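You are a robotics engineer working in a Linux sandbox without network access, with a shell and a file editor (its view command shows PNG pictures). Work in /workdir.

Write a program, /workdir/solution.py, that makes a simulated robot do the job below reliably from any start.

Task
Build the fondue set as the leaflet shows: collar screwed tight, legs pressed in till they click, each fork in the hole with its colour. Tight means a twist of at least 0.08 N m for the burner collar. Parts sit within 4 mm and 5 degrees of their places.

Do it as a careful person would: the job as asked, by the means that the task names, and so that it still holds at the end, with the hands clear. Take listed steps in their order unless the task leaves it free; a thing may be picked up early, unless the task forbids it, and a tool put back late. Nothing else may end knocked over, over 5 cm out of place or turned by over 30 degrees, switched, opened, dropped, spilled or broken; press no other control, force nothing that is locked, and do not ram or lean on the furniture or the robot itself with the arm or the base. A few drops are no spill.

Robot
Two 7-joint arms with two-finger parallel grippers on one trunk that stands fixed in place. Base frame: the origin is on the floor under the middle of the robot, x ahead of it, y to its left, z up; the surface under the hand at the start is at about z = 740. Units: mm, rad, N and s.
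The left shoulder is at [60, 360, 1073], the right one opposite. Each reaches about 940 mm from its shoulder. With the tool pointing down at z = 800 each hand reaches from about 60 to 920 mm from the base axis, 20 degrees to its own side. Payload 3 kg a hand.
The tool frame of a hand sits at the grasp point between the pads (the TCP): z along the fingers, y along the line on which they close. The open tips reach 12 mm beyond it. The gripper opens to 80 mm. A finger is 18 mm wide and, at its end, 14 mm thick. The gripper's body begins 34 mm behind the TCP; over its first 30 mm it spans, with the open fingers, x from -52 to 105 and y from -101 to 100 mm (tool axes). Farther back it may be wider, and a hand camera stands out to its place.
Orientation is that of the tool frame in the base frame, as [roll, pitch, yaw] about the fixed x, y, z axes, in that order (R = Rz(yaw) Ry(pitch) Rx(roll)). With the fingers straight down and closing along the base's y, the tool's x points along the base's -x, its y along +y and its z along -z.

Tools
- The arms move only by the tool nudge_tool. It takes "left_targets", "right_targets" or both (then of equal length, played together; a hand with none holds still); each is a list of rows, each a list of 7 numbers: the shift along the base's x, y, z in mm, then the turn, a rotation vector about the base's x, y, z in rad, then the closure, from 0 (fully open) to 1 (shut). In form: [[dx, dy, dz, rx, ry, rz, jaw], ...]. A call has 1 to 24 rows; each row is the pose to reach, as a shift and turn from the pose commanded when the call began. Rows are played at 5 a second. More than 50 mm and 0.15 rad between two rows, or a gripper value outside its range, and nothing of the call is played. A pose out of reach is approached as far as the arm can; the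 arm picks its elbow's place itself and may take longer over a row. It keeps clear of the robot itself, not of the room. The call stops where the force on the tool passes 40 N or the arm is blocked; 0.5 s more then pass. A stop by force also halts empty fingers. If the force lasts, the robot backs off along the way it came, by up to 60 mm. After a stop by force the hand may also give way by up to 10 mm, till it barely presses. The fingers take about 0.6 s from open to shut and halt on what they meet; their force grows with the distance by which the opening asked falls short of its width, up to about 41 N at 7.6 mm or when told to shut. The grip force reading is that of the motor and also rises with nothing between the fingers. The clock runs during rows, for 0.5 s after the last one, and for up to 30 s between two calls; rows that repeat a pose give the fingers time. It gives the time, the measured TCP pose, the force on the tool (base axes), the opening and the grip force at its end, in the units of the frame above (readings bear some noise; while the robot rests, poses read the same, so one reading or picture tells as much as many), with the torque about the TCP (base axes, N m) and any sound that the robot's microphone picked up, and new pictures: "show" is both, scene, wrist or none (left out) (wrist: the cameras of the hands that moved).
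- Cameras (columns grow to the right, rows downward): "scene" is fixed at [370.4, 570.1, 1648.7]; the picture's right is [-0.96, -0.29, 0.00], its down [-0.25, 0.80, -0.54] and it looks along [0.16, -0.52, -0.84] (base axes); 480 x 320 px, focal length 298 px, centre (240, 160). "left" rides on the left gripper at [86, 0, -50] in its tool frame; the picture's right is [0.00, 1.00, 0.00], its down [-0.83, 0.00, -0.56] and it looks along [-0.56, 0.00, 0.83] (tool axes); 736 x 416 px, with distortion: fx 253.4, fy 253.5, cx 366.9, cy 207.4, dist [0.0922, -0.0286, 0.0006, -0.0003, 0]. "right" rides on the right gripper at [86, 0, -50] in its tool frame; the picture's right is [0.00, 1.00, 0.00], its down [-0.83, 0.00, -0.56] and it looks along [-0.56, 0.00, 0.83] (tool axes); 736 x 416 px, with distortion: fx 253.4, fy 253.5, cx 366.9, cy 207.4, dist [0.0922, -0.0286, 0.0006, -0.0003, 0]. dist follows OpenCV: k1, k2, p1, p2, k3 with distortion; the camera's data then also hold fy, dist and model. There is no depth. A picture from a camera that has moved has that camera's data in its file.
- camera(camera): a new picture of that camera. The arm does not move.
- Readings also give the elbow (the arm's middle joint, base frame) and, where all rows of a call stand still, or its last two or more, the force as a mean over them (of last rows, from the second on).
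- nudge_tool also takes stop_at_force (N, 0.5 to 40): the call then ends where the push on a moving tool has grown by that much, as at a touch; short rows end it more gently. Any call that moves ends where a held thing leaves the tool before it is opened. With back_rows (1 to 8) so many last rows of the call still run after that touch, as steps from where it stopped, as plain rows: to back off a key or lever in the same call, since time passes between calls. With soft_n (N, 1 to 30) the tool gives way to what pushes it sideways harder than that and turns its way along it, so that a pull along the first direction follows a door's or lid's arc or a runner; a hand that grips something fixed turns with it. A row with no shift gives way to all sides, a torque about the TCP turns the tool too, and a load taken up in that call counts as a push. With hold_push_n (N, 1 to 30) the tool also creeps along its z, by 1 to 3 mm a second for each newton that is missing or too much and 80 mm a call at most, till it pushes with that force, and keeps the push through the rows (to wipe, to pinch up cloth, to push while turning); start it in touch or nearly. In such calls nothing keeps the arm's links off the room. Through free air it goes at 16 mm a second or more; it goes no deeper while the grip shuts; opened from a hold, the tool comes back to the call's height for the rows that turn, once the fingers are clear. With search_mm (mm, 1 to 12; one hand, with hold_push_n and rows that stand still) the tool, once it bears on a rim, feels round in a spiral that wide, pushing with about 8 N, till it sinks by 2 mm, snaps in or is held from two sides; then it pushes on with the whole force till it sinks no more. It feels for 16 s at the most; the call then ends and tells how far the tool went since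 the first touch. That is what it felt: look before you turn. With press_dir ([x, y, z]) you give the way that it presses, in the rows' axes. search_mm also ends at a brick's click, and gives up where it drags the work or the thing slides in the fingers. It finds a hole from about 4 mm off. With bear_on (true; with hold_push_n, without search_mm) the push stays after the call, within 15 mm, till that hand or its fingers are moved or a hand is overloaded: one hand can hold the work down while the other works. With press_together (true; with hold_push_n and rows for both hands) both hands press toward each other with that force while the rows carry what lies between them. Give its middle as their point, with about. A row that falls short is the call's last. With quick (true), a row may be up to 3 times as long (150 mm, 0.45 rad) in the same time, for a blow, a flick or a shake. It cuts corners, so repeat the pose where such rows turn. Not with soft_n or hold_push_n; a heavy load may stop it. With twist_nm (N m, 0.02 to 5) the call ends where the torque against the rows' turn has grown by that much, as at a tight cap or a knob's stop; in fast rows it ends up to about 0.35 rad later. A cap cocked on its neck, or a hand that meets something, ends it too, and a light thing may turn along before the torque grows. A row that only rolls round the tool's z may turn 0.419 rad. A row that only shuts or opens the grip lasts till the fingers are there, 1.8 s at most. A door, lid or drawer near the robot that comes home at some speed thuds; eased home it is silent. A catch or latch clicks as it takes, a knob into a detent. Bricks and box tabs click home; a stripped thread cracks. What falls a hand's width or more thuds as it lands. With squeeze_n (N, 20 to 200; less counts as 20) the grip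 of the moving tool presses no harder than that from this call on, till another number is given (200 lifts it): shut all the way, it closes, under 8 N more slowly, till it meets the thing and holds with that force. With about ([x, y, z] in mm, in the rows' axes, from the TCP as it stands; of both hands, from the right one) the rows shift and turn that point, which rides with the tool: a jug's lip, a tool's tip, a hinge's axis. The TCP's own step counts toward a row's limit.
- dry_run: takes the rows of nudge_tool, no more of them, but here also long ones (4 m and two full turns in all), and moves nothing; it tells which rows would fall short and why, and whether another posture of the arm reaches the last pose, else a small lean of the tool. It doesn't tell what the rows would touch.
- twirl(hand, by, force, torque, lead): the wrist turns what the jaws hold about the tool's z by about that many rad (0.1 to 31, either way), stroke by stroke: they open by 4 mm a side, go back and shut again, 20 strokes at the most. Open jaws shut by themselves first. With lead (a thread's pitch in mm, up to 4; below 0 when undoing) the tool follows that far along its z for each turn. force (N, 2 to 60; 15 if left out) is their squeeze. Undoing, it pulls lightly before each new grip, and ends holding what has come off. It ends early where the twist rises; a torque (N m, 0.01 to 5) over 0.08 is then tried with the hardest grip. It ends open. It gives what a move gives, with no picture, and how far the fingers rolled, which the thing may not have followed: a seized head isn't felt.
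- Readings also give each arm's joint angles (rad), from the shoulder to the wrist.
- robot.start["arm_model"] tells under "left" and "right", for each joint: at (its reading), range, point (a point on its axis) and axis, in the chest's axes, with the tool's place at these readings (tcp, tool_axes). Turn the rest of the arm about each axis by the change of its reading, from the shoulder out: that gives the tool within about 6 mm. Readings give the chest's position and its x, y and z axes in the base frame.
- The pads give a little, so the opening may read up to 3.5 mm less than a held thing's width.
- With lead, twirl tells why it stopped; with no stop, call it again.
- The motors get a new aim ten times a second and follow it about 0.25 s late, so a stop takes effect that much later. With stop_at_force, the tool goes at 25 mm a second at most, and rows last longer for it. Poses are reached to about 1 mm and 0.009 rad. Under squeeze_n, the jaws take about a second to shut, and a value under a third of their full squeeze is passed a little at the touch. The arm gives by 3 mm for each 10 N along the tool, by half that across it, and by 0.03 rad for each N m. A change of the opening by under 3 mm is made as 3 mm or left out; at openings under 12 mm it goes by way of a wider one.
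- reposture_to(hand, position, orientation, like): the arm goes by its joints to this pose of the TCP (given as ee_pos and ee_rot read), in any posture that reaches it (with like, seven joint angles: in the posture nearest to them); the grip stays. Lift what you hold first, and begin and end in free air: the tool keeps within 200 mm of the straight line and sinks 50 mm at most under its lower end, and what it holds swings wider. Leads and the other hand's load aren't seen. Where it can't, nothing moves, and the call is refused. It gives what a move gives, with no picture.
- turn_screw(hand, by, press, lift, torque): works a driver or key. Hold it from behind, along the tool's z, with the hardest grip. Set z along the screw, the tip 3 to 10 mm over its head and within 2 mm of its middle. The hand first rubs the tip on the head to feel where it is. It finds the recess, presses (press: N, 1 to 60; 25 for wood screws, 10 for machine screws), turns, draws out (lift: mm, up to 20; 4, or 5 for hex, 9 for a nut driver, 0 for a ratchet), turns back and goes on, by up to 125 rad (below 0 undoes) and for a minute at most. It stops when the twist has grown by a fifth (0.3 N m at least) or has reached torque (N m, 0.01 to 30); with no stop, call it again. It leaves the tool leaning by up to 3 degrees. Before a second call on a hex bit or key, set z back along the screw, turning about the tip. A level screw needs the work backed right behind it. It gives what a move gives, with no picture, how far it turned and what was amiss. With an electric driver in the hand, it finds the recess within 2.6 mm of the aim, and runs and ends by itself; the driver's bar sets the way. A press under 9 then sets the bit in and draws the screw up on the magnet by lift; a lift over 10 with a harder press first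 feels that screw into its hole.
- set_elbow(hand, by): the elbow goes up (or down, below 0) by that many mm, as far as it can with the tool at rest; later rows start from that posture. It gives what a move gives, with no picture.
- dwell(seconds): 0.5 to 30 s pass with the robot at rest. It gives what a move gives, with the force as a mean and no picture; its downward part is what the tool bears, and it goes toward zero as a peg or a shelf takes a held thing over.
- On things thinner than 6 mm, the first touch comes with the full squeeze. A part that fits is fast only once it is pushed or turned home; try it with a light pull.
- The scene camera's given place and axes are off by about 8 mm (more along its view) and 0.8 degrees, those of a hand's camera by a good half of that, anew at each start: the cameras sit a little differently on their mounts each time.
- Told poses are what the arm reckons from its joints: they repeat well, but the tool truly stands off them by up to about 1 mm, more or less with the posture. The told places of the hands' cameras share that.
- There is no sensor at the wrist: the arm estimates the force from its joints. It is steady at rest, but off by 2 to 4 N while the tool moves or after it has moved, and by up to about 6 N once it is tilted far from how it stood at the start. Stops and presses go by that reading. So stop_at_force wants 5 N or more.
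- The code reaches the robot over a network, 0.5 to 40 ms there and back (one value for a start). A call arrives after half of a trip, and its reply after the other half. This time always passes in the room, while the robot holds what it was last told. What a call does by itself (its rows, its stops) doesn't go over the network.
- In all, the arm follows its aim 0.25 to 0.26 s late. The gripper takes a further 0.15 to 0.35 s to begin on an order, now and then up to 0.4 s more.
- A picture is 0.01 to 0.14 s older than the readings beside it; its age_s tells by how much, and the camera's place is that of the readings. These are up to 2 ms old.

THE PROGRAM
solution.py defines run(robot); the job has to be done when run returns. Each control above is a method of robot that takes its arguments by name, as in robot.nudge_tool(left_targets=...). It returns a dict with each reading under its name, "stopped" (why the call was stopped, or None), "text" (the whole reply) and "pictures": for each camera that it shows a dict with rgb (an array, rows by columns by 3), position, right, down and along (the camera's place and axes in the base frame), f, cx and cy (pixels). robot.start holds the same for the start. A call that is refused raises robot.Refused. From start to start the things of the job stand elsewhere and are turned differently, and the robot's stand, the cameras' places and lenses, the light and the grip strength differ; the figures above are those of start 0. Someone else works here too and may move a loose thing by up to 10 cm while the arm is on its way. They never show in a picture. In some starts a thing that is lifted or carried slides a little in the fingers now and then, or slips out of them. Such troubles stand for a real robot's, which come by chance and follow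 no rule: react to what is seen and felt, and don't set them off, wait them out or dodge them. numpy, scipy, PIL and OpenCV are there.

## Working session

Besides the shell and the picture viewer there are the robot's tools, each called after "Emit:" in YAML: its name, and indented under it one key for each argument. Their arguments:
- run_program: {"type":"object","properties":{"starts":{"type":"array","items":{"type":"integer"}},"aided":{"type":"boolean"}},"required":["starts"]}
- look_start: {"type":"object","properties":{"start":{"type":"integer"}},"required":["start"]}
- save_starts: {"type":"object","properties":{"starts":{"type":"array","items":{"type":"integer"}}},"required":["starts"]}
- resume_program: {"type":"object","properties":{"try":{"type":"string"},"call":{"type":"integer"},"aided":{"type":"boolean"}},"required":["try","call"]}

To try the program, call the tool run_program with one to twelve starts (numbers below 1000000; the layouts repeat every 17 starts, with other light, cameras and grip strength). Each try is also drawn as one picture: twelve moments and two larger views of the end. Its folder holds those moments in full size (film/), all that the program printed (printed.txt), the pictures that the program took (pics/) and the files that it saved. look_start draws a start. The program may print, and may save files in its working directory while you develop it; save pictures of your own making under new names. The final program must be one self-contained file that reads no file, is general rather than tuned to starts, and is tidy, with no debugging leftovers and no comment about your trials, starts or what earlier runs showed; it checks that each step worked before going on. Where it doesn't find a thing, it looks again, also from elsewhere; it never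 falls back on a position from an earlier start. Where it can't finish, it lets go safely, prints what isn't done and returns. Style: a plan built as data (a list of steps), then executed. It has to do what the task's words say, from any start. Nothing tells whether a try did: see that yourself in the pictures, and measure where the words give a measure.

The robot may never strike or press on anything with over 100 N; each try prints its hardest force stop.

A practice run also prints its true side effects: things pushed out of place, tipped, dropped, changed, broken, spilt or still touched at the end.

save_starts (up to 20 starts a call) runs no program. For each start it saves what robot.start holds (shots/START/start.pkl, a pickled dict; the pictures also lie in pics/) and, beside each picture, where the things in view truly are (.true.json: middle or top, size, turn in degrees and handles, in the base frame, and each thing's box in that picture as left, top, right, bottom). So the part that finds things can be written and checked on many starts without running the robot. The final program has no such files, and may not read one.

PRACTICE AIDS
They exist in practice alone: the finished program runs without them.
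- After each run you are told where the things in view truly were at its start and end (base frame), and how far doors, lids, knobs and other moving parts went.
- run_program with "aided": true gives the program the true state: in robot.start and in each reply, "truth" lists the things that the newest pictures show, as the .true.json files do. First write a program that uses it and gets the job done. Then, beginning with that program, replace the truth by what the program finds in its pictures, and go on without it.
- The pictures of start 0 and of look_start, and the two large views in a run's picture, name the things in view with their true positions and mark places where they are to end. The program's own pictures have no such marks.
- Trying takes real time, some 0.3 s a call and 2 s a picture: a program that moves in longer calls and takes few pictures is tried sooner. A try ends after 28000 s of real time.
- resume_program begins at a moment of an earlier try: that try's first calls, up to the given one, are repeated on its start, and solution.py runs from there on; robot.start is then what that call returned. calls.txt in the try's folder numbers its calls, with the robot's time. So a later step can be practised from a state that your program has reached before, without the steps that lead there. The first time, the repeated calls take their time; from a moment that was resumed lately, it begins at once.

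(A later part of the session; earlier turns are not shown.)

```bash
cd /workdir; cat src/30_arm.py src/40_scene.py
```

```text
# ---------------------------------------------------------------------------------------------- arms

FULL_OPENING = 80.0
TRUNK_FRONT = 200.0
GIVE = 0.5          # of the arm under a push, in mm for each N
FINGER = np.concatenate([box_skin((-9, 0, -6), (9, 14, 12), 3.6), box_skin((-10, 2, -34), (10, 14, -10), 5)])
FINGER[:, 1] *= 1 + (12 - FINGER[:, 2]) / 58
PALM = np.concatenate([
    box_skin((-21, -101, -107), (21, 101, -34), 7), box_skin((-22, -95, -140), (22, 95, -107), 12),
    box_skin((-52, -16, -80), (-21, 16, -36), 6), box_skin((73, -15, -78), (107, 15, -48), 6),
    np.concatenate([box_skin((x, -5, -112 + x / 2), (x + 10, 5, -96 + x / 2)) for x in range(21, 72, 10)])])
# Balls that stand for the arm: a joint, how far back from it along the link, how far aside along its axis, the radius.
LINK_BALLS = np.array([
    (6, 50, 0, 47), (6, 100, 0, 48), (6, 145, 0, 48),
    (5, 0, 0, 56), (5, 0, 45, 56), (5, 0, 82, 53), (5, 60, 70, 52), (5, 120, 60, 52), (5, 180, 35, 58), (5, 240, 5, 60), (5, 300, 0, 60),
    (3, 0, -55, 60), (3, 0, 0, 60), (3, 0, 55, 60), (2, 20, 0, 62), (2, 110, 0, 62), (2, 200, 0, 62)])
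LINK_RADII = LINK_BALLS[:, 3].astype(float)
BALL = unit(box_skin((-1, -1, -1), (1, 1, 1), 0.25))


def hand_skin(opening):
    finger = FINGER + (0, opening / 2, 0)
    return np.r_[finger, finger * (1, -1, 1), PALM]


class Arm:
    """One arm: its readings, its kinematics and the calls that move it."""

    def __init__(self, robot, name, readings):
        self.robot, self.name, self.readings = robot, name, readings
        model = robot.start["arm_model"][name]
        chest = shift(*robot.start["chest position"])
        chest[:3, :3] = np.transpose(robot.start["chest axes"])
        self.points, self.axes = apply(chest, model["point"]), unit(rotate(chest, model["axis"]))
        self.zero, (self.low, self.high) = np.array(model["at"], float), np.transpose(model["range"])
        self.tool_at_zero = chest @ shift(*model["tcp"])
        self.tool_at_zero[:3, :3] = Rotation.from_matrix(chest[:3, :3] @ np.transpose(model["tool_axes"])).as_matrix()
        self.outward = np.sign(self.axes[6] @ self.tool_at_zero[:3, 2])      # the way in which the roll axes point
        self.shoulder = self.points[0]
        self.side = np.sign(self.shoulder[1])
        picture = robot.start["pictures"][name]
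        camera = shift(*picture["position"])
        camera[:3, :3] = Rotation.from_matrix(np.transpose([picture[key] for key in ("right", "down", "along")])).as_matrix()
        self.mount = inverse(self.pose) @ camera
        self.jaw = 0.0
        self.held = self.grip = None        # the thing in the hand, and the tool's pose in that thing's frame
        self.least_opening = 0.0            # below this the fingers have lost it
        self.sounds = ""                    # heard since the thing was gripped

    def reading(self, key):
        return np.array(self.readings[f"{self.name}_{key}"], float)

    @property
    def pose(self):
        pose = shift(*self.reading("ee_pos"))
        pose[:3, :3] = Rotation.from_euler("xyz", self.reading("ee_rot")).as_matrix()
        return pose

    @property
    def joints(self):
        return self.reading("joint angles")

    @property
    def opening(self):
        return float(self.reading("opening"))

    def chain(self, joints):
        """For a stack of postures: a point on each joint's axis, the axes, and the tool's pose."""
        motion, points, axes = np.eye(4), [], []
        for point, axis, angles in zip(self.points, self.axes, (joints - self.zero).T):
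            motion = motion @ shift(*point) @ turn(axis, angles) @ shift(*-point)
            points.append(apply(motion, [point])[:, 0])
            axes.append(rotate(motion, [axis])[:, 0])
        return np.stack(points, 1), np.stack(axes, 1), motion @ self.tool_at_zero

    def links(self, joints):
        """Centres of the balls (LINK_RADII) that stand for the arm behind the gripper."""
        points, axes, _ = self.chain(joints)
        joint, back, aside, _ = LINK_BALLS.T
        return points[:, joint] - self.outward * back[:, None] * axes[:, joint - joint % 2] + aside[:, None] * axes[:, joint]

    def skin(self):
        balls = self.links(self.joints[None])[0, :, None] + LINK_RADII[:, None, None] * BALL
        return np.r_[apply(self.pose, hand_skin(self.opening)), balls.reshape(-1, 3)]

    def track(self, poses, joints, rounds=10):
        """Postures near the given ones for a stack of tool poses, and their leeway to the joints' limits (< 0: out of reach)."""
        low, high = np.maximum(self.low, [-9, -9, -9, 0.5, -9, -9, -9]), self.high
        for k in range(rounds):
            points, axes, tool = self.chain(joints)
            miss = np.c_[(spot(poses) - spot(tool)) / 300, turn_between(tool, poses)][..., None]
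            jacobian = np.concatenate([np.cross(axes, spot(tool)[:, None] - points) / 300, axes], -1).swapaxes(1, 2)
            ease = 0.5 * (np.exp((low - joints) / 0.3) - np.exp((joints - high) / 0.3)) - joints * (0, 0, 0.25, 0, 0.02, 0, 0)
            ease = (np.clip(ease, -0.3, 0.3) * (k < rounds - 4))[..., None]
            gram = jacobian @ jacobian.swapaxes(1, 2) + 1e-3 * np.eye(6)
            step = (ease + jacobian.swapaxes(1, 2) @ np.linalg.solve(gram, miss - jacobian @ ease))[..., 0]
            joints = np.clip(joints + step / np.maximum(1, length(step) / 0.6)[:, None], low - 0.3, high + 0.3)
        return joints, np.where(length(miss[..., 0]) < 0.01, np.minimum(joints - low, high - joints).min(1), -1)

    def solve(self, poses):
        """The easiest posture for each of a stack of tool poses, and its leeway."""
        away = spot(poses) - 150 * poses[:, :3, 2] - self.shoulder
        best, leeway = np.zeros((len(poses), 7)), np.full(len(poses), -2.0)
        for roll in (0.0, 1.5, -1.5):
            todo = np.flatnonzero((leeway < 0.3) & (length(away) < 825) & ((roll == 0) | (poses[:, 2, 2] > -0.9)))
            if not len(todo):
                continue
            joints = np.tile([0.0, 0.2, 0.0, 1.9, roll, 0.9, (self.low[6] + self.high[6]) / 2], (len(todo), 1))
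            joints[:, 0] = np.arctan2(away[todo, 1], away[todo, 0]) * self.outward
            joints[:, 6] += heading(inverse(self.chain(joints)[2]) @ poses[todo]) * self.outward
            joints, found = self.track(poses[todo], joints, 20)
            better = found > leeway[todo] + 0.1
            best[todo[better]], leeway[todo[better]] = joints[better], found[better]
        return best, leeway

    def finds_held_at(self, pose):
        self.held.pose, self.grip = pose, inverse(pose) @ self.pose

    def rows(self, poses, jaw=None):
        start = self.pose
        closure = np.full(len(poses), self.jaw if jaw is None else jaw)
        return np.c_[spot(poses) - spot(start), turn_between(start, poses), closure].tolist()

    def call(self, control, **arguments):
        try:
            reply = getattr(self.robot, control)(**arguments)
        except self.robot.Refused as refusal:
            raise Refusal(f"the {self.name} arm declined: {refusal}") from refusal
        self.readings.update(reply)
        self.sounds += str(reply.get("heard", ""))
        if self.held:
            self.held.pose = self.pose @ inverse(self.grip)
            if self.jaw == 1 and self.opening < self.least_opening:
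                self.held.lost, self.held = True, None
                raise Trouble("it slipped out of the fingers")
        if "leant on" in reply["text"]:
            raise Trouble(f"the {self.name} arm touched something")
        return reply

    def play(self, poses, **options):
        """Moves through the poses, one row each; returns the reply of the last call made."""
        for some in np.array_split(poses, -(-len(poses) // 21)):
            reply = self.call("nudge_tool", **{f"{self.name}_targets": self.rows(some)}, **options)
            if reply["stopped"] or length(spot(self.pose) - spot(some[-1])) > 15:
                break
        return reply

    def follow(self, poses):
        """Moves through free air and makes sure that the hand has arrived."""
        goal = poses[-1]
        for mm, rad in ((2.5, 0.025), (6, 0.05)):
            reply = self.play(np.r_[poses, [goal]])
            miss = length(spot(self.pose) - spot(goal))
            if reply["stopped"]:
                raise Trouble(f"the {self.name} arm was stopped: {reply['stopped']}")
            if miss < mm and length(turn_between(self.pose, goal)) < rad:
                return
            if miss > 25:
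                break
            poses = glide(self.pose, goal, 10)
        raise Trouble(f"the {self.name} arm fell short")

    def move(self, goal, pace=25.0):
        self.follow(glide(self.pose, goal, pace))

    def feel(self, goal, force=8.0, pace=4.0):
        """Moves slowly toward the goal; tells whether something was met."""
        return bool(self.play(glide(self.pose, goal, pace, eased=False), stop_at_force=force)["stopped"])

    def stay(self, rows, **options):
        return self.call("nudge_tool", **{f"{self.name}_targets": [[0, 0, 0, 0, 0, 0, self.jaw]] * rows}, **options)

    def ease_off(self):
        """Takes back a downward push."""
        for _ in range(3):
            push = self.reading("ft_force")[2]
            if push > 4:
                self.play(raised(self.pose, GIVE * push * np.array([0.5, 1, 1])))

    def set_opening(self, opening, **options):
        self.jaw = float(np.clip(1 - opening / FULL_OPENING, 0, 1))
        return self.stay(3, **options)

    def take_posture(self, joints):
        """Brings the elbow back to where it was planned; the arm may decline."""
        with suppress(Refusal):
            self.call("reposture_to", hand=self.name, position=self.reading("ee_pos").tolist(),
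                      orientation=self.reading("ee_rot").tolist(), like=joints.tolist())


def paced(distance, angle, pace, eased=True):
    """Shares of a way, one for each row, such that no row is longer than pace."""
    count = int(np.ceil(max(distance / pace, angle / (0.003 * max(pace, 20)), 1e-3))) + 2 * eased
    middles = np.arange(count) + 0.5
    steps = np.minimum(1, np.minimum(middles, count - middles) / 2) if eased else np.ones(count)
    return np.cumsum(steps) / steps.sum()


def glide(start, goal, pace, eased=True):
    """Rows along the straight line between two poses."""
    offset, rotation = spot(goal) - spot(start), turn_between(start, goal)
    shares = paced(length(offset), length(rotation), pace, eased)
    return shift(*(spot(start) + shares[:, None] * offset).T) @ turn(rotation, shares) @ shift(*-spot(start)) @ start


# --------------------------------------------------------------------------------------------- scene

@dataclass(eq=False)
class Thing:
    kind: Kind
    pose: np.ndarray
    seat: np.ndarray = None         # once it is built in: its pose in the board's frame
    lost: bool = False              # it has fallen or been moved, and pose is only where it last was
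    doubts: int = 0                 # how often a close look has failed to make it out
    tried: list = field(default_factory=list)       # the arms and grips that have gone for it

    @property
    def cloud(self):
        return apply(self.pose, self.kind.skin)

    @property
    def centre(self):
        return apply(self.pose, [self.kind.middle])[0]


class Scene:
    """The robot, the table and what is known of the things on it."""

    def __init__(self, robot):
        readings = dict(robot.start)
        self.robot = robot
        self.arms = [Arm(robot, name, readings) for name in ("left", "right")]
        self.level = TABLE_LEVEL
        self.floor = TABLE_LEVEL + 130      # the hands stay above this until the things are known
        self.low, self.high = np.array([300.0, -690.0]), np.array([900.0, 700.0])
        self.things, self.board = [], None

    def partner(self, arm):
        return self.arms[arm is self.arms[0]]

    def built(self, *kinds):
        return [thing for thing in self.things if thing.seat is not None and (not kinds or thing.kind in kinds)]

    def loose(self, kind):
        return [thing for thing in self.things if thing.seat is None and thing.kind is kind]

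    def others(self, *things):
        return [thing for thing in self.things if thing not in things]

    def place_board(self, pose):
        for thing in self.built():
            thing.pose = pose @ thing.seat

    def look(self, arm):
        picture = self.robot.camera(camera=arm.name)["pictures"][arm.name]
        skin = np.concatenate([each.skin() for each in self.arms])
        return View(picture, arm.pose, arm.mount, arm.name, skin[length(skin - spot(arm.pose @ arm.mount)) > 45])

    def expose(self, views, *things):
        """Prepares views for a look at these things: all the others may hide them."""
        clutter = np.concatenate([np.zeros((0, 3))] + [thing.cloud for thing in self.others(*things)])
        for view in views:
            view.hide_behind(clutter)

    def fit(self, views, guess, *things):
        """Improves a guess about these things; returns its likeness, or None if too little of them shows."""
        self.expose(views, *things)
        if max(view.edge_support(guess.kind.edges, guess.pose)[1] for view in views) < 0.05:
            return None
        guess.veils = {view: view.veil for view in views}
        home_in(views, guess)
        with remounted(views, adjust(views, [guess])):
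            return likeness(views, guess.kind, guess.best, close=True)


class Room:
    """What one arm has to keep clear of."""

    def __init__(self, scene, arm, things, mind_partner=True):
        self.scene, self.arm = scene, arm
        self.trees = [(cKDTree(np.concatenate([thing.cloud for thing in things])), 0)] if things else []
        if mind_partner:
            self.trees.append((cKDTree(scene.partner(arm).skin()), 45))

    def distances(self, points, far):
        """From each point to the table, the walls beside and behind it and the things, but far at the most."""
        x, y, z = np.moveaxis(points, -1, 0)
        gaps = np.minimum(np.minimum(z - self.scene.floor, far), np.minimum(y - self.scene.low[1], self.scene.high[0] - x))
        for tree, berth in self.trees:
            near = ((points > tree.mins - far - berth) & (points < tree.maxes + far + berth)).all(-1)
            gaps[near] = np.minimum(gaps[near], tree.query(points[near], distance_upper_bound=far + berth)[0] - berth)
        return gaps

    def gaps(self, poses, joints, skin, far):
        """The least clearance of the hand's skin and of the arm at each pose."""
        points = apply(poses, skin)
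        hand = np.minimum(self.distances(points, far), points[..., 0] - TRUNK_FRONT).min(-1)
        links = self.distances(self.arm.links(joints), far + 80) - LINK_RADII - 9
        return np.minimum(hand, links.min(-1))


# -------------------------------------------------------------------------------------------- travel

def moving_skin(arm):
    skin = hand_skin(arm.opening)[::2]
    return np.r_[skin, apply(inverse(arm.grip), arm.held.kind.skin)] if arm.held else skin


def crossing(arm, start, start_joints, end, end_joints, pace, straight):
    """Rows that turn the tool as the joints would, on a straight line or else on the joints' own arc."""
    offset = spot(end) - spot(start)
    swing = max(np.abs(end_joints - start_joints).max(), length(turn_between(start, end)))
    shares = np.r_[0, paced(1.3 * length(offset), 1.2 * swing, pace)][:, None]
    joints = start_joints + shares * (end_joints - start_joints)
    poses = arm.chain(joints)[2]
    errors = [np.r_[spot(want) - spot(got), turn_between(got, want)] for want, got in ((start, poses[0]), (end, poses[-1]))]
    errors = (1 - shares) * errors[0] + shares * errors[1]
    places = spot(start) + shares * offset if straight else spot(poses) + errors[:, :3]
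    poses = turn(errors[:, 3:]) @ poses
    poses[:, :3, 3] = places
    return poses[1:], joints[1:]


def route(room, goal, posture):
    """The lowest way up, across and down to a goal that keeps its distance: the three stretches and the posture before the last."""
    arm = room.arm
    start, skin = arm.pose, moving_skin(arm)
    margin, pace = (20, 28) if arm.held else (35, 44)
    ends, postures = np.array([start, goal]), np.array([arm.joints, posture])
    allowed = np.minimum(room.gaps(ends, postures, skin, margin), margin) - 2
    best, widest = None, 6
    heights = spot(ends)[:, 2]
    sags = (1, 0.5, 0) if arm.held and np.ptp(heights) > 60 else (0,)
    for rise, sag, (straight, pull) in product((0, 30, 65, 110, 170, 240), sags, ((True, 0), (False, 0), (False, 0.15))):
        vias = ends.copy()
        vias[:, :2, 3] += pull * (arm.shoulder[:2] + (420, 0) - spot(ends)[:, :2])
        vias[:, 2, 3] = heights.max() + rise + sag * (heights - heights.max())
        tops, leeway = arm.track(vias, postures)
        if leeway.min() < 0.02:
            continue
        up, down = glide(start, vias[0], pace), glide(vias[1], goal, pace)
        across, joints = crossing(arm, vias[0], tops[0], vias[1], tops[1], pace, straight)
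        joints, leeway = arm.track(across, joints)
        gap = room.gaps(across, joints, skin, margin).min() if leeway.min() >= 0.02 else 0
        if gap > widest and all(room.gaps(poses, np.linspace(a, b, len(poses)), skin, margin).min() >= min(least, 8) for poses, a, b, least
                                in ((up, postures[0], tops[0], allowed[0]), (down, tops[1], posture, allowed[1]))):
            best, widest = (up, across, down, tops[1]), gap
            if gap >= margin - 1:
                break
    if best is None:
        raise Trouble(f"the {arm.name} arm finds no way")
    return best


def travel(scene, arm, goal, posture=None):
    """Takes the hand, with what it holds, to a pose in free air."""
    if posture is None:
        posture = arm.solve(goal[None])[0][0]
    room = Room(scene, arm, scene.others(arm.held))
    up, across, down, joints = route(room, goal, posture)
    arm.follow(np.r_[up, across])
    if np.abs(arm.joints - joints).max() > 0.3 and room.gaps(across[-1:], joints[None], moving_skin(arm), 30)[0] >= 30:
        arm.take_posture(joints)
    if length(spot(goal) - spot(across[-1])) > 1:
        arm.follow(down)


def park(scene, arm):
    home = shift(370, max(620 * arm.side, scene.low[1] + 190), scene.level + 360) @ DOWN
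    if length(spot(arm.pose) - spot(home)) > 20:
        travel(scene, arm, home)


def from_eye(arm, eyes, azimuths, tilts):
    """Tool poses that put the camera at the eyes; at tilt 0 the fingers point down, below 0 the camera looks up more."""
    return shift(*np.moveaxis(np.asarray(eyes, float), -1, 0)) @ turn(Z, azimuths) @ turn(Y, tilts) @ DOWN @ shift(*-spot(arm.mount))


def look_at(scene, arm, point, earlier=(), distances=(150, 210, 280, 360), elevation=0.6):
    """A view of a point from as near as the arm can get, if possible at right angles to the earlier views."""
    azimuth, slope, distance = (grid.ravel() for grid in np.meshgrid(np.arange(24) * np.pi / 12, (0.4, 0.6, 0.85, 1.15), distances))
    sights = np.c_[np.cos(slope) * np.cos(azimuth), np.cos(slope) * np.sin(azimuth), -np.sin(slope)]
    eyes = point - distance[:, None] * sights
    room = Room(scene, arm, scene.others(arm.held))
    rays = point - np.linspace(45, distance, 50).T[..., None] * sights[:, None]
    costs = distance / 200 + np.abs(slope - elevation) + 5.0 * (room.distances(rays, 9).min(-1) < 9)
    for view in earlier:
        costs += 2.5 * (unit(sights[:, :2]) @ unit((point - spot(view.camera))[:2])) ** 2
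    index, swing, tilt = (grid.ravel() for grid in np.meshgrid(np.arange(len(eyes)), (0, 0.6, -0.6), (0.2, 0, -0.35, -0.7)))
    tools = from_eye(arm, eyes[index], azimuth[index] + swing, tilt)
    x, y, depth = (sights[index, None] @ (tools @ arm.mount)[:, :3, :3])[:, 0].T
    costs = costs[index] + 0.4 * np.abs(swing) + 0.3 * np.abs(tilt) + 0.5 * np.abs(y / depth)
    framed = (np.abs(x) < 0.9 * depth) & (y > -0.5 * depth) & (y < 0.25 * depth) & (length(spot(tools) - arm.shoulder) < 950)
    order = np.flatnonzero(framed)[np.argsort(costs[framed])]
    for some in np.array_split(order, len(order) // 60 + 1):
        joints, leeway = arm.solve(tools[some])
        for tool, posture in zip(tools[some][leeway > 0.2], joints[leeway > 0.2]):
            if room.gaps(tool[None], posture[None], moving_skin(arm), 25)[0] >= 25:
                with suppress(Trouble):
                    travel(scene, arm, tool, posture)
                    return scene.look(arm)
    raise Refusal(f"the {arm.name} camera cannot get a view")


# -------------------------------------------------------------------------------------------- survey

LIKELY = 0.3        # the least likeness that is worth a closer look
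PRESENT = 0.42      # the least likeness, in close views, of a part that is where it should be
SURE = 0.5          # the likeness at which a part that is searched for needs no second look
INVENTORY = [(POT, 1), (RING, 1), (RAIL, 1), (BOWL, 3), (LEAFLET, 1), (LEG_BLOCK, 1), *((kind, 1) for kind in FORKS.values()),
             (CUP, 1), (BURNER, 1), (COLLAR, 1), (SNUFFER, 1)]


def nearest_arm(scene, point):
    arm = min(scene.arms, key=lambda each: length(point - each.shoulder))
    park(scene, scene.partner(arm))
    return arm


def sweep_table(scene, aside=0):
    """Views of the whole table."""
    views = []
    for arm, (inner, outer) in zip(scene.arms, ((90, 400), (-200, -540))):
        park(scene, scene.partner(arm))
        for x, y, tilt in ((430, inner, 0.25), (590, inner, 0.03), (590, outer, 0.03), (430, outer, 0.25)):
            eye = x + abs(aside) / 2, max(y + aside, scene.low[1] + 150), scene.level + 315
            travel(scene, arm, from_eye(arm, eye, 0, tilt))
            views.append(scene.look(arm))
    scene.expose(views)
    return views


def calibrate_cameras(scene, rough):
    """Looks at the board from all sides with both cameras; tells whether the views agree on it."""
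    views = []
    for arm in scene.arms[::-1]:
        park(scene, scene.partner(arm))
        target = spot(rough) + (-20, 40 * arm.side, 0)
        azimuth = np.arctan2(*(target - arm.shoulder)[1::-1])
        for swing, tilt, distance in ((0, -0.35, 280), (-1.2, 0, 250), (0, 0.3, 250), (1.2, 0, 250)):
            tool = from_eye(arm, target, azimuth + swing * arm.side, tilt)
            tool = shift(*-distance * (tool @ arm.mount)[:3, 2]) @ tool
            tool = raised(tool, max(0, scene.floor + 35 - spot(tool)[2]))
            if arm.solve(tool[None])[1][0] > 0.1:
                travel(scene, arm, tool)
                views.append(scene.look(arm))
    scene.expose(views)
    merit, pose, mounts = calibrate(views, [rough, rough @ turn(Z, np.pi)])
    if merit > 0.45:
        for arm in scene.arms:
            arm.mount = mounts[arm.name]
        scene.board = Thing(BOARD, pose, np.eye(4))
        scene.things.append(scene.board)
        scene.level = spot(pose)[2] - BOARD_TOP
    return scene.board is not None


def find(scene, views, kind, count):
    """The poses of count parts of a kind; where the views leave doubt, it takes closer ones and adds them."""
    rest, low, high = shift(z=scene.level) @ kind.rests[0], scene.low + (5, 30), scene.high - 30
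    for attempt in range(3):
        scene.expose(views)
        found = search(views, kind, rest, low, high, count + 1)
        merits = [merit for merit, _ in found] + [0] * (count + 1)
        if merits[count - 1] > max(SURE - 0.06 * attempt, merits[count] * (1.1 - 0.05 * attempt)):
            return [pose for _, pose in found[:count]]
        for merit, pose in found[count - 1:] if merits[count - 1] > LIKELY else ():
            if merit > merits[count - 1] - 0.1:
                point = apply(pose, [kind.middle])[0]
                views.append(look_at(scene, nearest_arm(scene, point), point, views[-1:] * attempt, (250, 320, 400), 1.0))
        if merits[count - 1] <= LIKELY:
            views += sweep_table(scene, (70, -70, 35)[attempt])
    raise Trouble(f"the {kind.name} cannot be found")


def survey(scene):
    """Calibrates the cameras and finds everything on the table."""
    for aside in (0, 70, -70):
        views = sweep_table(scene, aside)
        low, high = table_outline(views, scene.level)
        if any(calibrate_cameras(scene, pose) for _, pose in search(views, BOARD, shift(z=scene.level + BOARD_TOP), low, high, 2)):
            break
    else:
        raise Trouble("the board cannot be found")
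    for view in views:
        view.mount = next(arm.mount for arm in scene.arms if arm.name == view.hand)
    scene.low, scene.high = table_outline(views, scene.level)
    for kind, count in INVENTORY:
        for pose in find(scene, views, kind, count):
            scene.things.append(Thing(kind, pose))
            if kind is LEG_BLOCK:
                scene.things += [Thing(LEG, pose @ hole) for hole in BLOCK_HOLES]
    racks = np.array([scene.loose(kind)[0].pose for kind in FORKS.values()]) @ inverse(FORK_IN_RACK)
    scene.things.append(Thing(FORK_RACK, shift(*np.median(spot(racks), 0)) @ turn(Z, np.median(heading(racks)))))
    scene.floor = scene.level
```

```bash
cd /workdir; cat src/50_grips.py src/60_skills.py
```

```text
# --------------------------------------------------------------------------------------------- grips

@dataclass(eq=False)
class Grip:
    pose: np.ndarray                # the tool's pose in the part's frame
    width: float                    # of the part between the pads
    opening: float                  # of the fingers on the way in and out
    cost: float


def grips(places, tips, width, spare, yaws=(0,), tilts=(0, 0.3, -0.3), cost=0.0):
    """Grips at each of the places (poses on the part's foot), with the fingertips at the height tips."""
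    return [Grip(place @ shift(z=tips + 12 * np.cos(tilt) + 9 * abs(np.sin(tilt))) @ turn(Z, yaw) @ turn(Y, tilt) @ DOWN,
                 width, width + spare, cost + 1.5 * abs(tilt)) for place, yaw, tilt in product(places, yaws, tilts)]


def rim(radius, *degrees):
    """Places on a circle, with their y along the radius."""
    return [turn(Z, np.radians(angle - 90)) @ shift(y=radius) for angle in degrees]


def slant_grips(heights, degrees, cost):
    """Grips on a fork's handle, from along it (0 degrees) to across it; above 0 the camera is on the side of the cap."""
    return [Grip(shift(z=height) @ turn(Y, np.radians(angle)) @ DOWN @ shift(z=-4), 12.3, 19.3, cost + max(height - 170, 0) / 80)
            for height, angle in product(heights, degrees)]


def lying_grips(heights, tilts, cost, yaws=(0, np.pi)):
    """Grips on a leg or a fork that lies on a top, with the fingertips just clear of that."""
    return [replace(grip, pose=inverse(shift(height, 0, 6.2) @ LYING) @ grip.pose)
            for height, grip in product(heights, grips(MIDDLE, 1.7, 12.4, 14, yaws, tilts, cost))]


MIDDLE, BOTH_WAYS = [np.eye(4)], (0, np.pi)
GRIPS = {
    BURNER: grips(MIDDLE, 15, 53, 16, np.radians([0, 30, -30, 180, 150, -150])),
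    CUP: grips(MIDDLE, 25, 44, 16),
    COLLAR: grips(MIDDLE, 11, 58, 16, tilts=(0,)) + grips(MIDDLE, 11, 58, 16, tilts=(0.3, -0.3), cost=20),
    SNUFFER: grips(MIDDLE, 12, 16, 16),
    LEG: grips(MIDDLE, 68, 12.4, 14, tilts=(0, 0.25, -0.25)) + lying_grips((78,), (0, 0.35, -0.35, 0.7, -0.7), 2),
    RING: grips(rim(60, 22.5, 67.5), 2, 32, 14, BOTH_WAYS, (0, 0.15, -0.15)),
    POT: grips(rim(70.5, 35, -35), 52, 3, 16, BOTH_WAYS) + grips(rim(70.5, 70, -70, 110, -110, 145, -145, 180), 52, 3, 16, BOTH_WAYS, cost=0.3),
    BOWL: grips(MIDDLE, 25, 56, 12, tilts=(0, 0.3, -0.3, 0.55, -0.55, 0.8, -0.8))
    + grips(rim(26.4, 90), 27, 3, 12, BOTH_WAYS, cost=0.4),
    RAIL: [grip for x in (0, -20, -40, -55, -70, -85, 40, 55, 70, 85)
           for grip in grips([shift(x)], 24, 44, 14, BOTH_WAYS, (0, 0.35, -0.35, 0.6, -0.6, 0.8, -0.8), abs(x) / 30)],
    # At 74 degrees the hand's camera sees the tines and the hole between the fingers.
    **dict.fromkeys(FORKS.values(), slant_grips((203, 188, 170, 152, 137), (74,), 0) + lying_grips((200, 175, 150), (-0.28,), 0.8, (0,))
                    + slant_grips((200, 145), (105, 90, 60, 45, -90, -70, -50), 3) + lying_grips((200, 150), (0, 0.5, -0.5), 3.5)),
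}
GRIPS[RAIL] += [replace(grip, pose=grip.pose @ turn(X, side), cost=grip.cost + 1.5)
                for grip in GRIPS[RAIL] if grip.pose[2, 2] < -0.9 for side in (0.12, -0.12)]
GRIPS = {kind: [grip for grip in choice if cKDTree(kind.skin).query(apply(grip.pose, PALM))[0].min() > 4] for kind, choice in GRIPS.items()}
STANDOFF = 100.0


class Stance:
    """The ways in which an arm might hold a part at one pose: each grip with each turn that leaves the part the same.

    The costs come from the joints at first; the clearance is added only for the ways that get checked.
    """

    def __init__(self, room, kind, pose, choice, tried=()):
        self.room, self.choice = room, choice
        count = kind.folds or 24
        self.poses = pose @ turn(Z, np.arange(count) * 2 * np.pi / count)
        self.tools = self.poses @ np.array([grip.pose for grip in choice])[:, None]
        self.costs, self.checked = np.full(self.tools.shape[:2], np.inf), set()
        self.postures = np.zeros(self.costs.shape + (2, 7))
        level = (self.tools[..., 2, 2] < 0.15) & (np.abs(self.tools[..., 2, 1]) < 0.13)
        if level.any():
            arm, tools = room.arm, self.tools[level]
            joints, leeway = arm.solve(tools)
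            above, leeway_above = arm.track(raised(tools, STANDOFF), joints)
            leeway = np.minimum(leeway, leeway_above + 0.02)
            costs = 5 * np.maximum(0.35 - leeway, 0) + 0.1 * np.abs(joints[:, 6] - (arm.low[6] + arm.high[6]) / 2) - 0.2 * joints[:, 3]
            costs += 0.003 * np.maximum(-arm.side * spot(tools)[:, 1] - 100, 0)
            self.costs[level], self.postures[level] = np.where(leeway > 0.06, costs + 0.6, np.inf), np.stack([joints, above], 1)
        self.costs += [[0.8 * tried.count((room.arm, grip))] for grip in choice]

    def check(self, way):
        """Adds the clearance to the cost of a way; tells whether that was news."""
        if way in self.checked:
            return False
        self.checked.add(way)
        heights = np.array([3, 12, 35, 65, STANDOFF])
        low, high = self.postures[way]
        skin = hand_skin(self.choice[way[0]].opening - 7)
        gaps = self.room.gaps(raised(self.tools[way], heights), low + np.outer(heights / STANDOFF, high - low), skin, 12)
        clear = gaps.min() >= 2 and apply(self.tools[way], skin)[:, 2].min() > self.room.scene.floor + 0.5
        self.costs[way] += 0.2 * (12 - gaps[1:].min()) + max(4 - gaps.min(), 0) if clear else np.inf
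        return True


@dataclass
class Hold:
    """A way to hold a part at a pose."""
    arm: Arm
    grip: Grip
    pose: np.ndarray
    posture: np.ndarray             # of the arm, STANDOFF above that
    cost: float


def cheapest(*stances):
    """The Hold at the first stance whose grip suits all the stances best, or None."""
    first = stances[0]
    while True:
        totals = sum(stance.costs.min(1) for stance in stances) + [grip.cost for grip in first.choice]
        best = np.argmin(totals)
        if np.isinf(totals[best]):
            return None
        ways = [(best, np.argmin(stance.costs[best])) for stance in stances]
        if not any([stance.check(way) for stance, way in zip(stances, ways)]):
            return Hold(first.room.arm, first.choice[best], first.poses[ways[0][1]], first.postures[ways[0]][1], totals[best])


def best_of(holds):
    return min(filter(None, holds), key=lambda hold: hold.cost, default=None)


def free_spots(scene, thing, wish):
    """Poses in which the thing could rest on a clear part of the table, the nearest to a wished place first."""
    kind = thing.kind
    rest = kind.rests[0] if kind not in (LEG, *FORKS.values()) else kind.rests[1]
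    yaws = np.arange(1 if kind.folds != 1 and lean(rest) < 0.1 else 12) * np.pi / 6
    x, y, yaw = (grid.ravel() for grid in np.meshgrid(np.arange(scene.low[0] + 50, 820, 35), np.arange(-560, 600, 35), yaws))
    poses = shift(x, y, scene.level) @ turn(Z, yaw) @ shift(*-apply(rest, [kind.middle])[0, :2]) @ rest
    outline = apply(poses, kind.skin[::1 + len(kind.skin) // 40])
    tree = cKDTree(np.concatenate([other.cloud[::3, :2] for other in scene.others(thing)]))
    gaps = np.minimum(tree.query(outline[..., :2], distance_upper_bound=50)[0], outline[..., 0] - scene.low[0]).min(-1).clip(0, 50)
    costs = length(np.c_[x, y] - wish[:2]) - 4 * gaps
    return poses[gaps > 22][np.argsort(costs[gaps > 22])]


def plan_carry(scene, thing, goal, later=None):
    """How to take a thing to its goal: (Hold, None), or (Hold, pose on the table) if it has to be set down first.

    With later, the other things as they will stand by then, only such a first move is meant for now.
    """
    def stances(rooms, pose, tried=()):
        return [Stance(room, thing.kind, pose, GRIPS[thing.kind], tried) for room in rooms]

    now, then = ([Room(scene, arm, things, mind_partner=False) for arm in scene.arms]
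                 for things in (scene.others(thing), later or scene.others(thing)))
    picks, puts = stances(now, thing.pose, thing.tried), stances(then, goal)
    direct = best_of(map(cheapest, stances(then, thing.pose) if later else picks, puts))
    firsts, lasts = best_of(map(cheapest, picks)), best_of(map(cheapest, puts))
    if not firsts or not lasts:
        raise Trouble(f"no hand can {'put it in place' if firsts else 'take it'}")
    best, stop, worth = direct, None, direct.cost - 1.2 if direct else np.inf
    spots = free_spots(scene, thing, (thing.centre + spot(goal)) / 2 - (80, 0, 0))
    for tried, index in enumerate(index for index in (np.arange(90) ** 1.6).astype(int) if index < len(spots)):
        if worth < lasts.cost + 0.7 + 0.05 * tried:
            break
        stops = stances(then, spots[index])
        second = best_of(map(cheapest, stops, puts))
        if second and second.cost < worth:
            first = best_of(map(cheapest, picks, stances(now, spots[index]) if later else stops))
            if first and first.cost - firsts.cost < worth:
                best, stop, worth = first, spots[index], max(second.cost, first.cost - firsts.cost)
    if not best:
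        raise Trouble("there is no way to carry it")
    return best, stop


# -------------------------------------------------------------------------------------------- skills

def track(scene, thing, views, mm=4.0, least=PRESENT):
    """Refits a thing near where it was; tells whether it may still be there."""
    guess = Guess(thing.kind, thing.pose, (mm, mm, 0.7, 0.005, 0.005, mm / thing.kind.radius))
    merit = scene.fit(views, guess, thing)
    if merit and merit > least:
        thing.pose = guess.best
    return merit is None or merit > least


def find_again(scene, thing):
    """Searches around the place where a thing was, then all over the table."""
    kind, point, views = thing.kind, np.r_[thing.centre[:2], scene.level + 20], []
    known = scene.things
    scene.things = scene.others(thing, *scene.built() * (thing is scene.board))
    try:
        for attempt in range(4):
            reach = 170 if attempt < 3 else 2000
            views += sweep_table(scene) if attempt == 3 else [look_at(scene, nearest_arm(scene, point), point, views[-1:], (280, 340, 400), 1.1)]
            scene.expose(views)
            low, high = np.maximum(point[:2] - reach - kind.radius, scene.low), np.minimum(point[:2] + reach + kind.radius, scene.high)
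            found = [each for rest in kind.rests for each in search(views, kind, shift(z=scene.level) @ rest, low, high, 1)]
            merit, pose = max(found, key=lambda each: each[0], default=(0, None))
            if merit > SURE - 0.04 * attempt:
                thing.pose, thing.lost = pose, False
                return
        raise Trouble(f"the {kind.name} cannot be found")
    finally:
        scene.things = known
        scene.place_board(scene.board.pose)


def refresh(scene, view, *known):
    """Refits the loose things near the camera, which may have been nudged."""
    for thing in scene.others(*known):
        if thing.seat is None and thing.kind.outlines and length(thing.centre - spot(view.camera)) < 260:
            track(scene, thing, [view], 1.5, SURE)


def gauge_grip(scene, arm, views):
    """Measures how the held thing lies in the fingers, where it may have slid down or swung; returns the guess that fits."""
    thing, tool = arm.held, arm.pose
    scene.expose(views, thing)

    def shown(poses):
        return sum(view.edge_support(thing.kind.edges, poses)[1] for view in views)

    def fairness(poses):
        return np.minimum(1, shown(poses) / (shown(thing.pose) + 1e-6))

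    drop, swing = (grid.ravel() for grid in np.meshgrid(np.arange(-6, 36, 1.5), np.arange(-16, 17) * 0.025))
    poses = tool @ shift(*np.outer(unit(-tool[2, :3] * (1, 0, 1)), drop)) @ turn(Y, swing) @ inverse(arm.grip)
    slid = poses[np.argmax(likeness(views, thing.kind, poses, close=True) * fairness(poses))]
    slack = np.array((2, 0.7, 2, 0.05, 0.04, 0.07) if arm.opening < 8 else (1.5, 0.5, 1.5, 0.012, 0.025, 0.012))
    kept = Guess(thing.kind, thing.pose, slack * (1 if arm.opening < 8 or len(views) > 1 else (0.3, 1, 0.3, 0.7, 0.3, 0.7)), frame=tool)
    moved = Guess(thing.kind, slid, slack, frame=tool)
    merits = [(scene.fit(views, guess, thing) or 0) * fairness(guess.best) - doubt for guess, doubt in ((kept, 0), (moved, 0.1))]
    guess = moved if merits[1] > max(merits[0], PRESENT - 0.05) else kept
    if max(merits) > LIKELY:
        arm.finds_held_at(guess.best)
    return guess


def take_hold(scene, thing, hold):
    """Comes down on a thing, looking at it all the way, and grips it."""
    arm, grip = hold.arm, hold.grip
    park(scene, scene.partner(arm))
    thing.pose = planned = hold.pose
    thing.tried.append((arm, grip))
    arm.set_opening(grip.opening)
    travel(scene, arm, raised(planned @ grip.pose, STANDOFF), hold.posture)
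    above, views = thing.cloud[:, 2].max() - spot(planned @ grip.pose)[2] + 24, []
    for height in (above, 0, 0):
        views = views[-1:] + [scene.look(arm)]
        there = track(scene, thing, views[-1:], least=PRESENT - 0.07 * thing.doubts)
        if not there or length(thing.centre - apply(planned, [thing.kind.middle])[0]) > 10:
            thing.lost, thing.doubts = True, thing.doubts + 1
            raise Trouble("it is not where it was")
        track(scene, thing, views, 1.5)
        goal = raised(thing.pose @ grip.pose, height)
        if height:
            refresh(scene, views[-1], thing)
            arm.move(goal)
        elif length(spot(goal) - spot(arm.pose)) > 1.5:
            over = raised(goal, spot(arm.pose)[2] - spot(goal)[2])
            if length(spot(over) - spot(arm.pose)) > 1.5:
                arm.move(over, 5)
            if arm.feel(goal):
                thing.lost = True
                raise Trouble("the fingers met something")
    arm.set_opening(0, squeeze_n=20 if thing.kind is CUP else 200)
    if not max(grip.width - 5, 1.5) < arm.opening < grip.width + 4:
        arm.set_opening(grip.opening)
        thing.lost = True
        raise Trouble("the fingers missed it")
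    taken = inverse(thing.pose) @ arm.pose
    taken = taken @ shift(y=spot(inverse(taken) @ grip.pose)[1])
    arm.grip = swung(taken, np.cross(taken[:3, 1], unit(grip.pose[:3, 1] * (1, 1, 0))), spot(taken))
    arm.held, arm.least_opening, arm.sounds = thing, max(arm.opening - 8, 1.2), ""


def pick(scene, thing, hold):
    take_hold(scene, thing, hold)
    hold.arm.move(raised(hold.arm.pose, 35), 12)
    view = scene.look(hold.arm)
    gauge_grip(scene, hold.arm, [view])
    refresh(scene, view, thing)


def hold_at(scene, arm, goal):
    """How the arm can put the held thing at a goal as it lies in the fingers, or None."""
    room = Room(scene, arm, scene.others(arm.held), mind_partner=False)
    return cheapest(Stance(room, arm.held.kind, goal, [Grip(arm.grip, arm.opening, arm.opening + 10, 0)]))


def bring_over(scene, arm, goal, height):
    """Carries the held thing to a height above its goal; returns the goal, turned as suits the arm."""
    hold = hold_at(scene, arm, goal)
    if not hold:
        raise Trouble("it cannot be put there as it lies in the fingers")
    travel(scene, arm, raised(hold.pose @ arm.grip, height), hold.posture)
    gauge_grip(scene, arm, [scene.look(arm)])
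    return hold.pose


def let_go(arm):
    """Opens the fingers a little and lifts them clear."""
    thing, arm.held = arm.held, None
    if arm.jaw == 1:
        arm.set_opening(arm.opening + (24 if thing.kind in FORKS.values() else 12))
    arm.move(raised(arm.pose, thing.cloud[:, 2].max() - spot(arm.pose)[2] + 60), 15)


def set_down(scene, arm, goal):
    """Puts the held thing on the table."""
    goal = bring_over(scene, arm, goal, 25)
    arm.move(raised(goal @ arm.grip, 8))
    arm.feel(raised(goal @ arm.grip, -4), 6, 2)
    arm.held.pose, arm.held.tried = goal, []
    let_go(arm)


def put_aside(scene, arm):
    """Frees the hand: puts what it holds on the nearest clear part of the table that it can reach."""
    thing = arm.held
    spots = free_spots(scene, thing, thing.centre)
    goals = (goal for goal in spots[(np.arange(120) ** 1.5).astype(int) % len(spots)] if hold_at(scene, arm, goal))
    for _, goal in zip(range(3), goals):
        with suppress(Trouble):
            return set_down(scene, arm, goal)
        if not arm.held:
            return
    arm.feel(raised(arm.pose, scene.level - thing.cloud[:, 2].min() - 5), 6)
    thing.lost = True
    let_go(arm)


def regain(scene):
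    """After a mishap: lifts the hands, finds what has been lost and puts down what is still held."""
    for arm in scene.arms:
        if Room(scene, arm, scene.others(arm.held)).gaps(arm.pose[None], arm.joints[None], moving_skin(arm), 20)[0] < 20:
            with suppress(Trouble):
                arm.move(raised(arm.pose, 60), 12)
    for thing in list(scene.things):
        if thing.lost:
            find_again(scene, thing)
    for arm in scene.arms:
        if arm.held:
            put_aside(scene, arm)


def persist(scene, action, *arguments, attempts=7):
    """Does an action, with fresh attempts after mishaps."""
    for attempt in range(attempts):
        try:
            if attempt or any(thing.lost for thing in scene.things) or any(arm.held for arm in scene.arms):
                regain(scene)
            return action(scene, *arguments)
        except Trouble as trouble:
            print(f"mishap: {trouble}")
            if attempt == attempts - 1:
                raise
```

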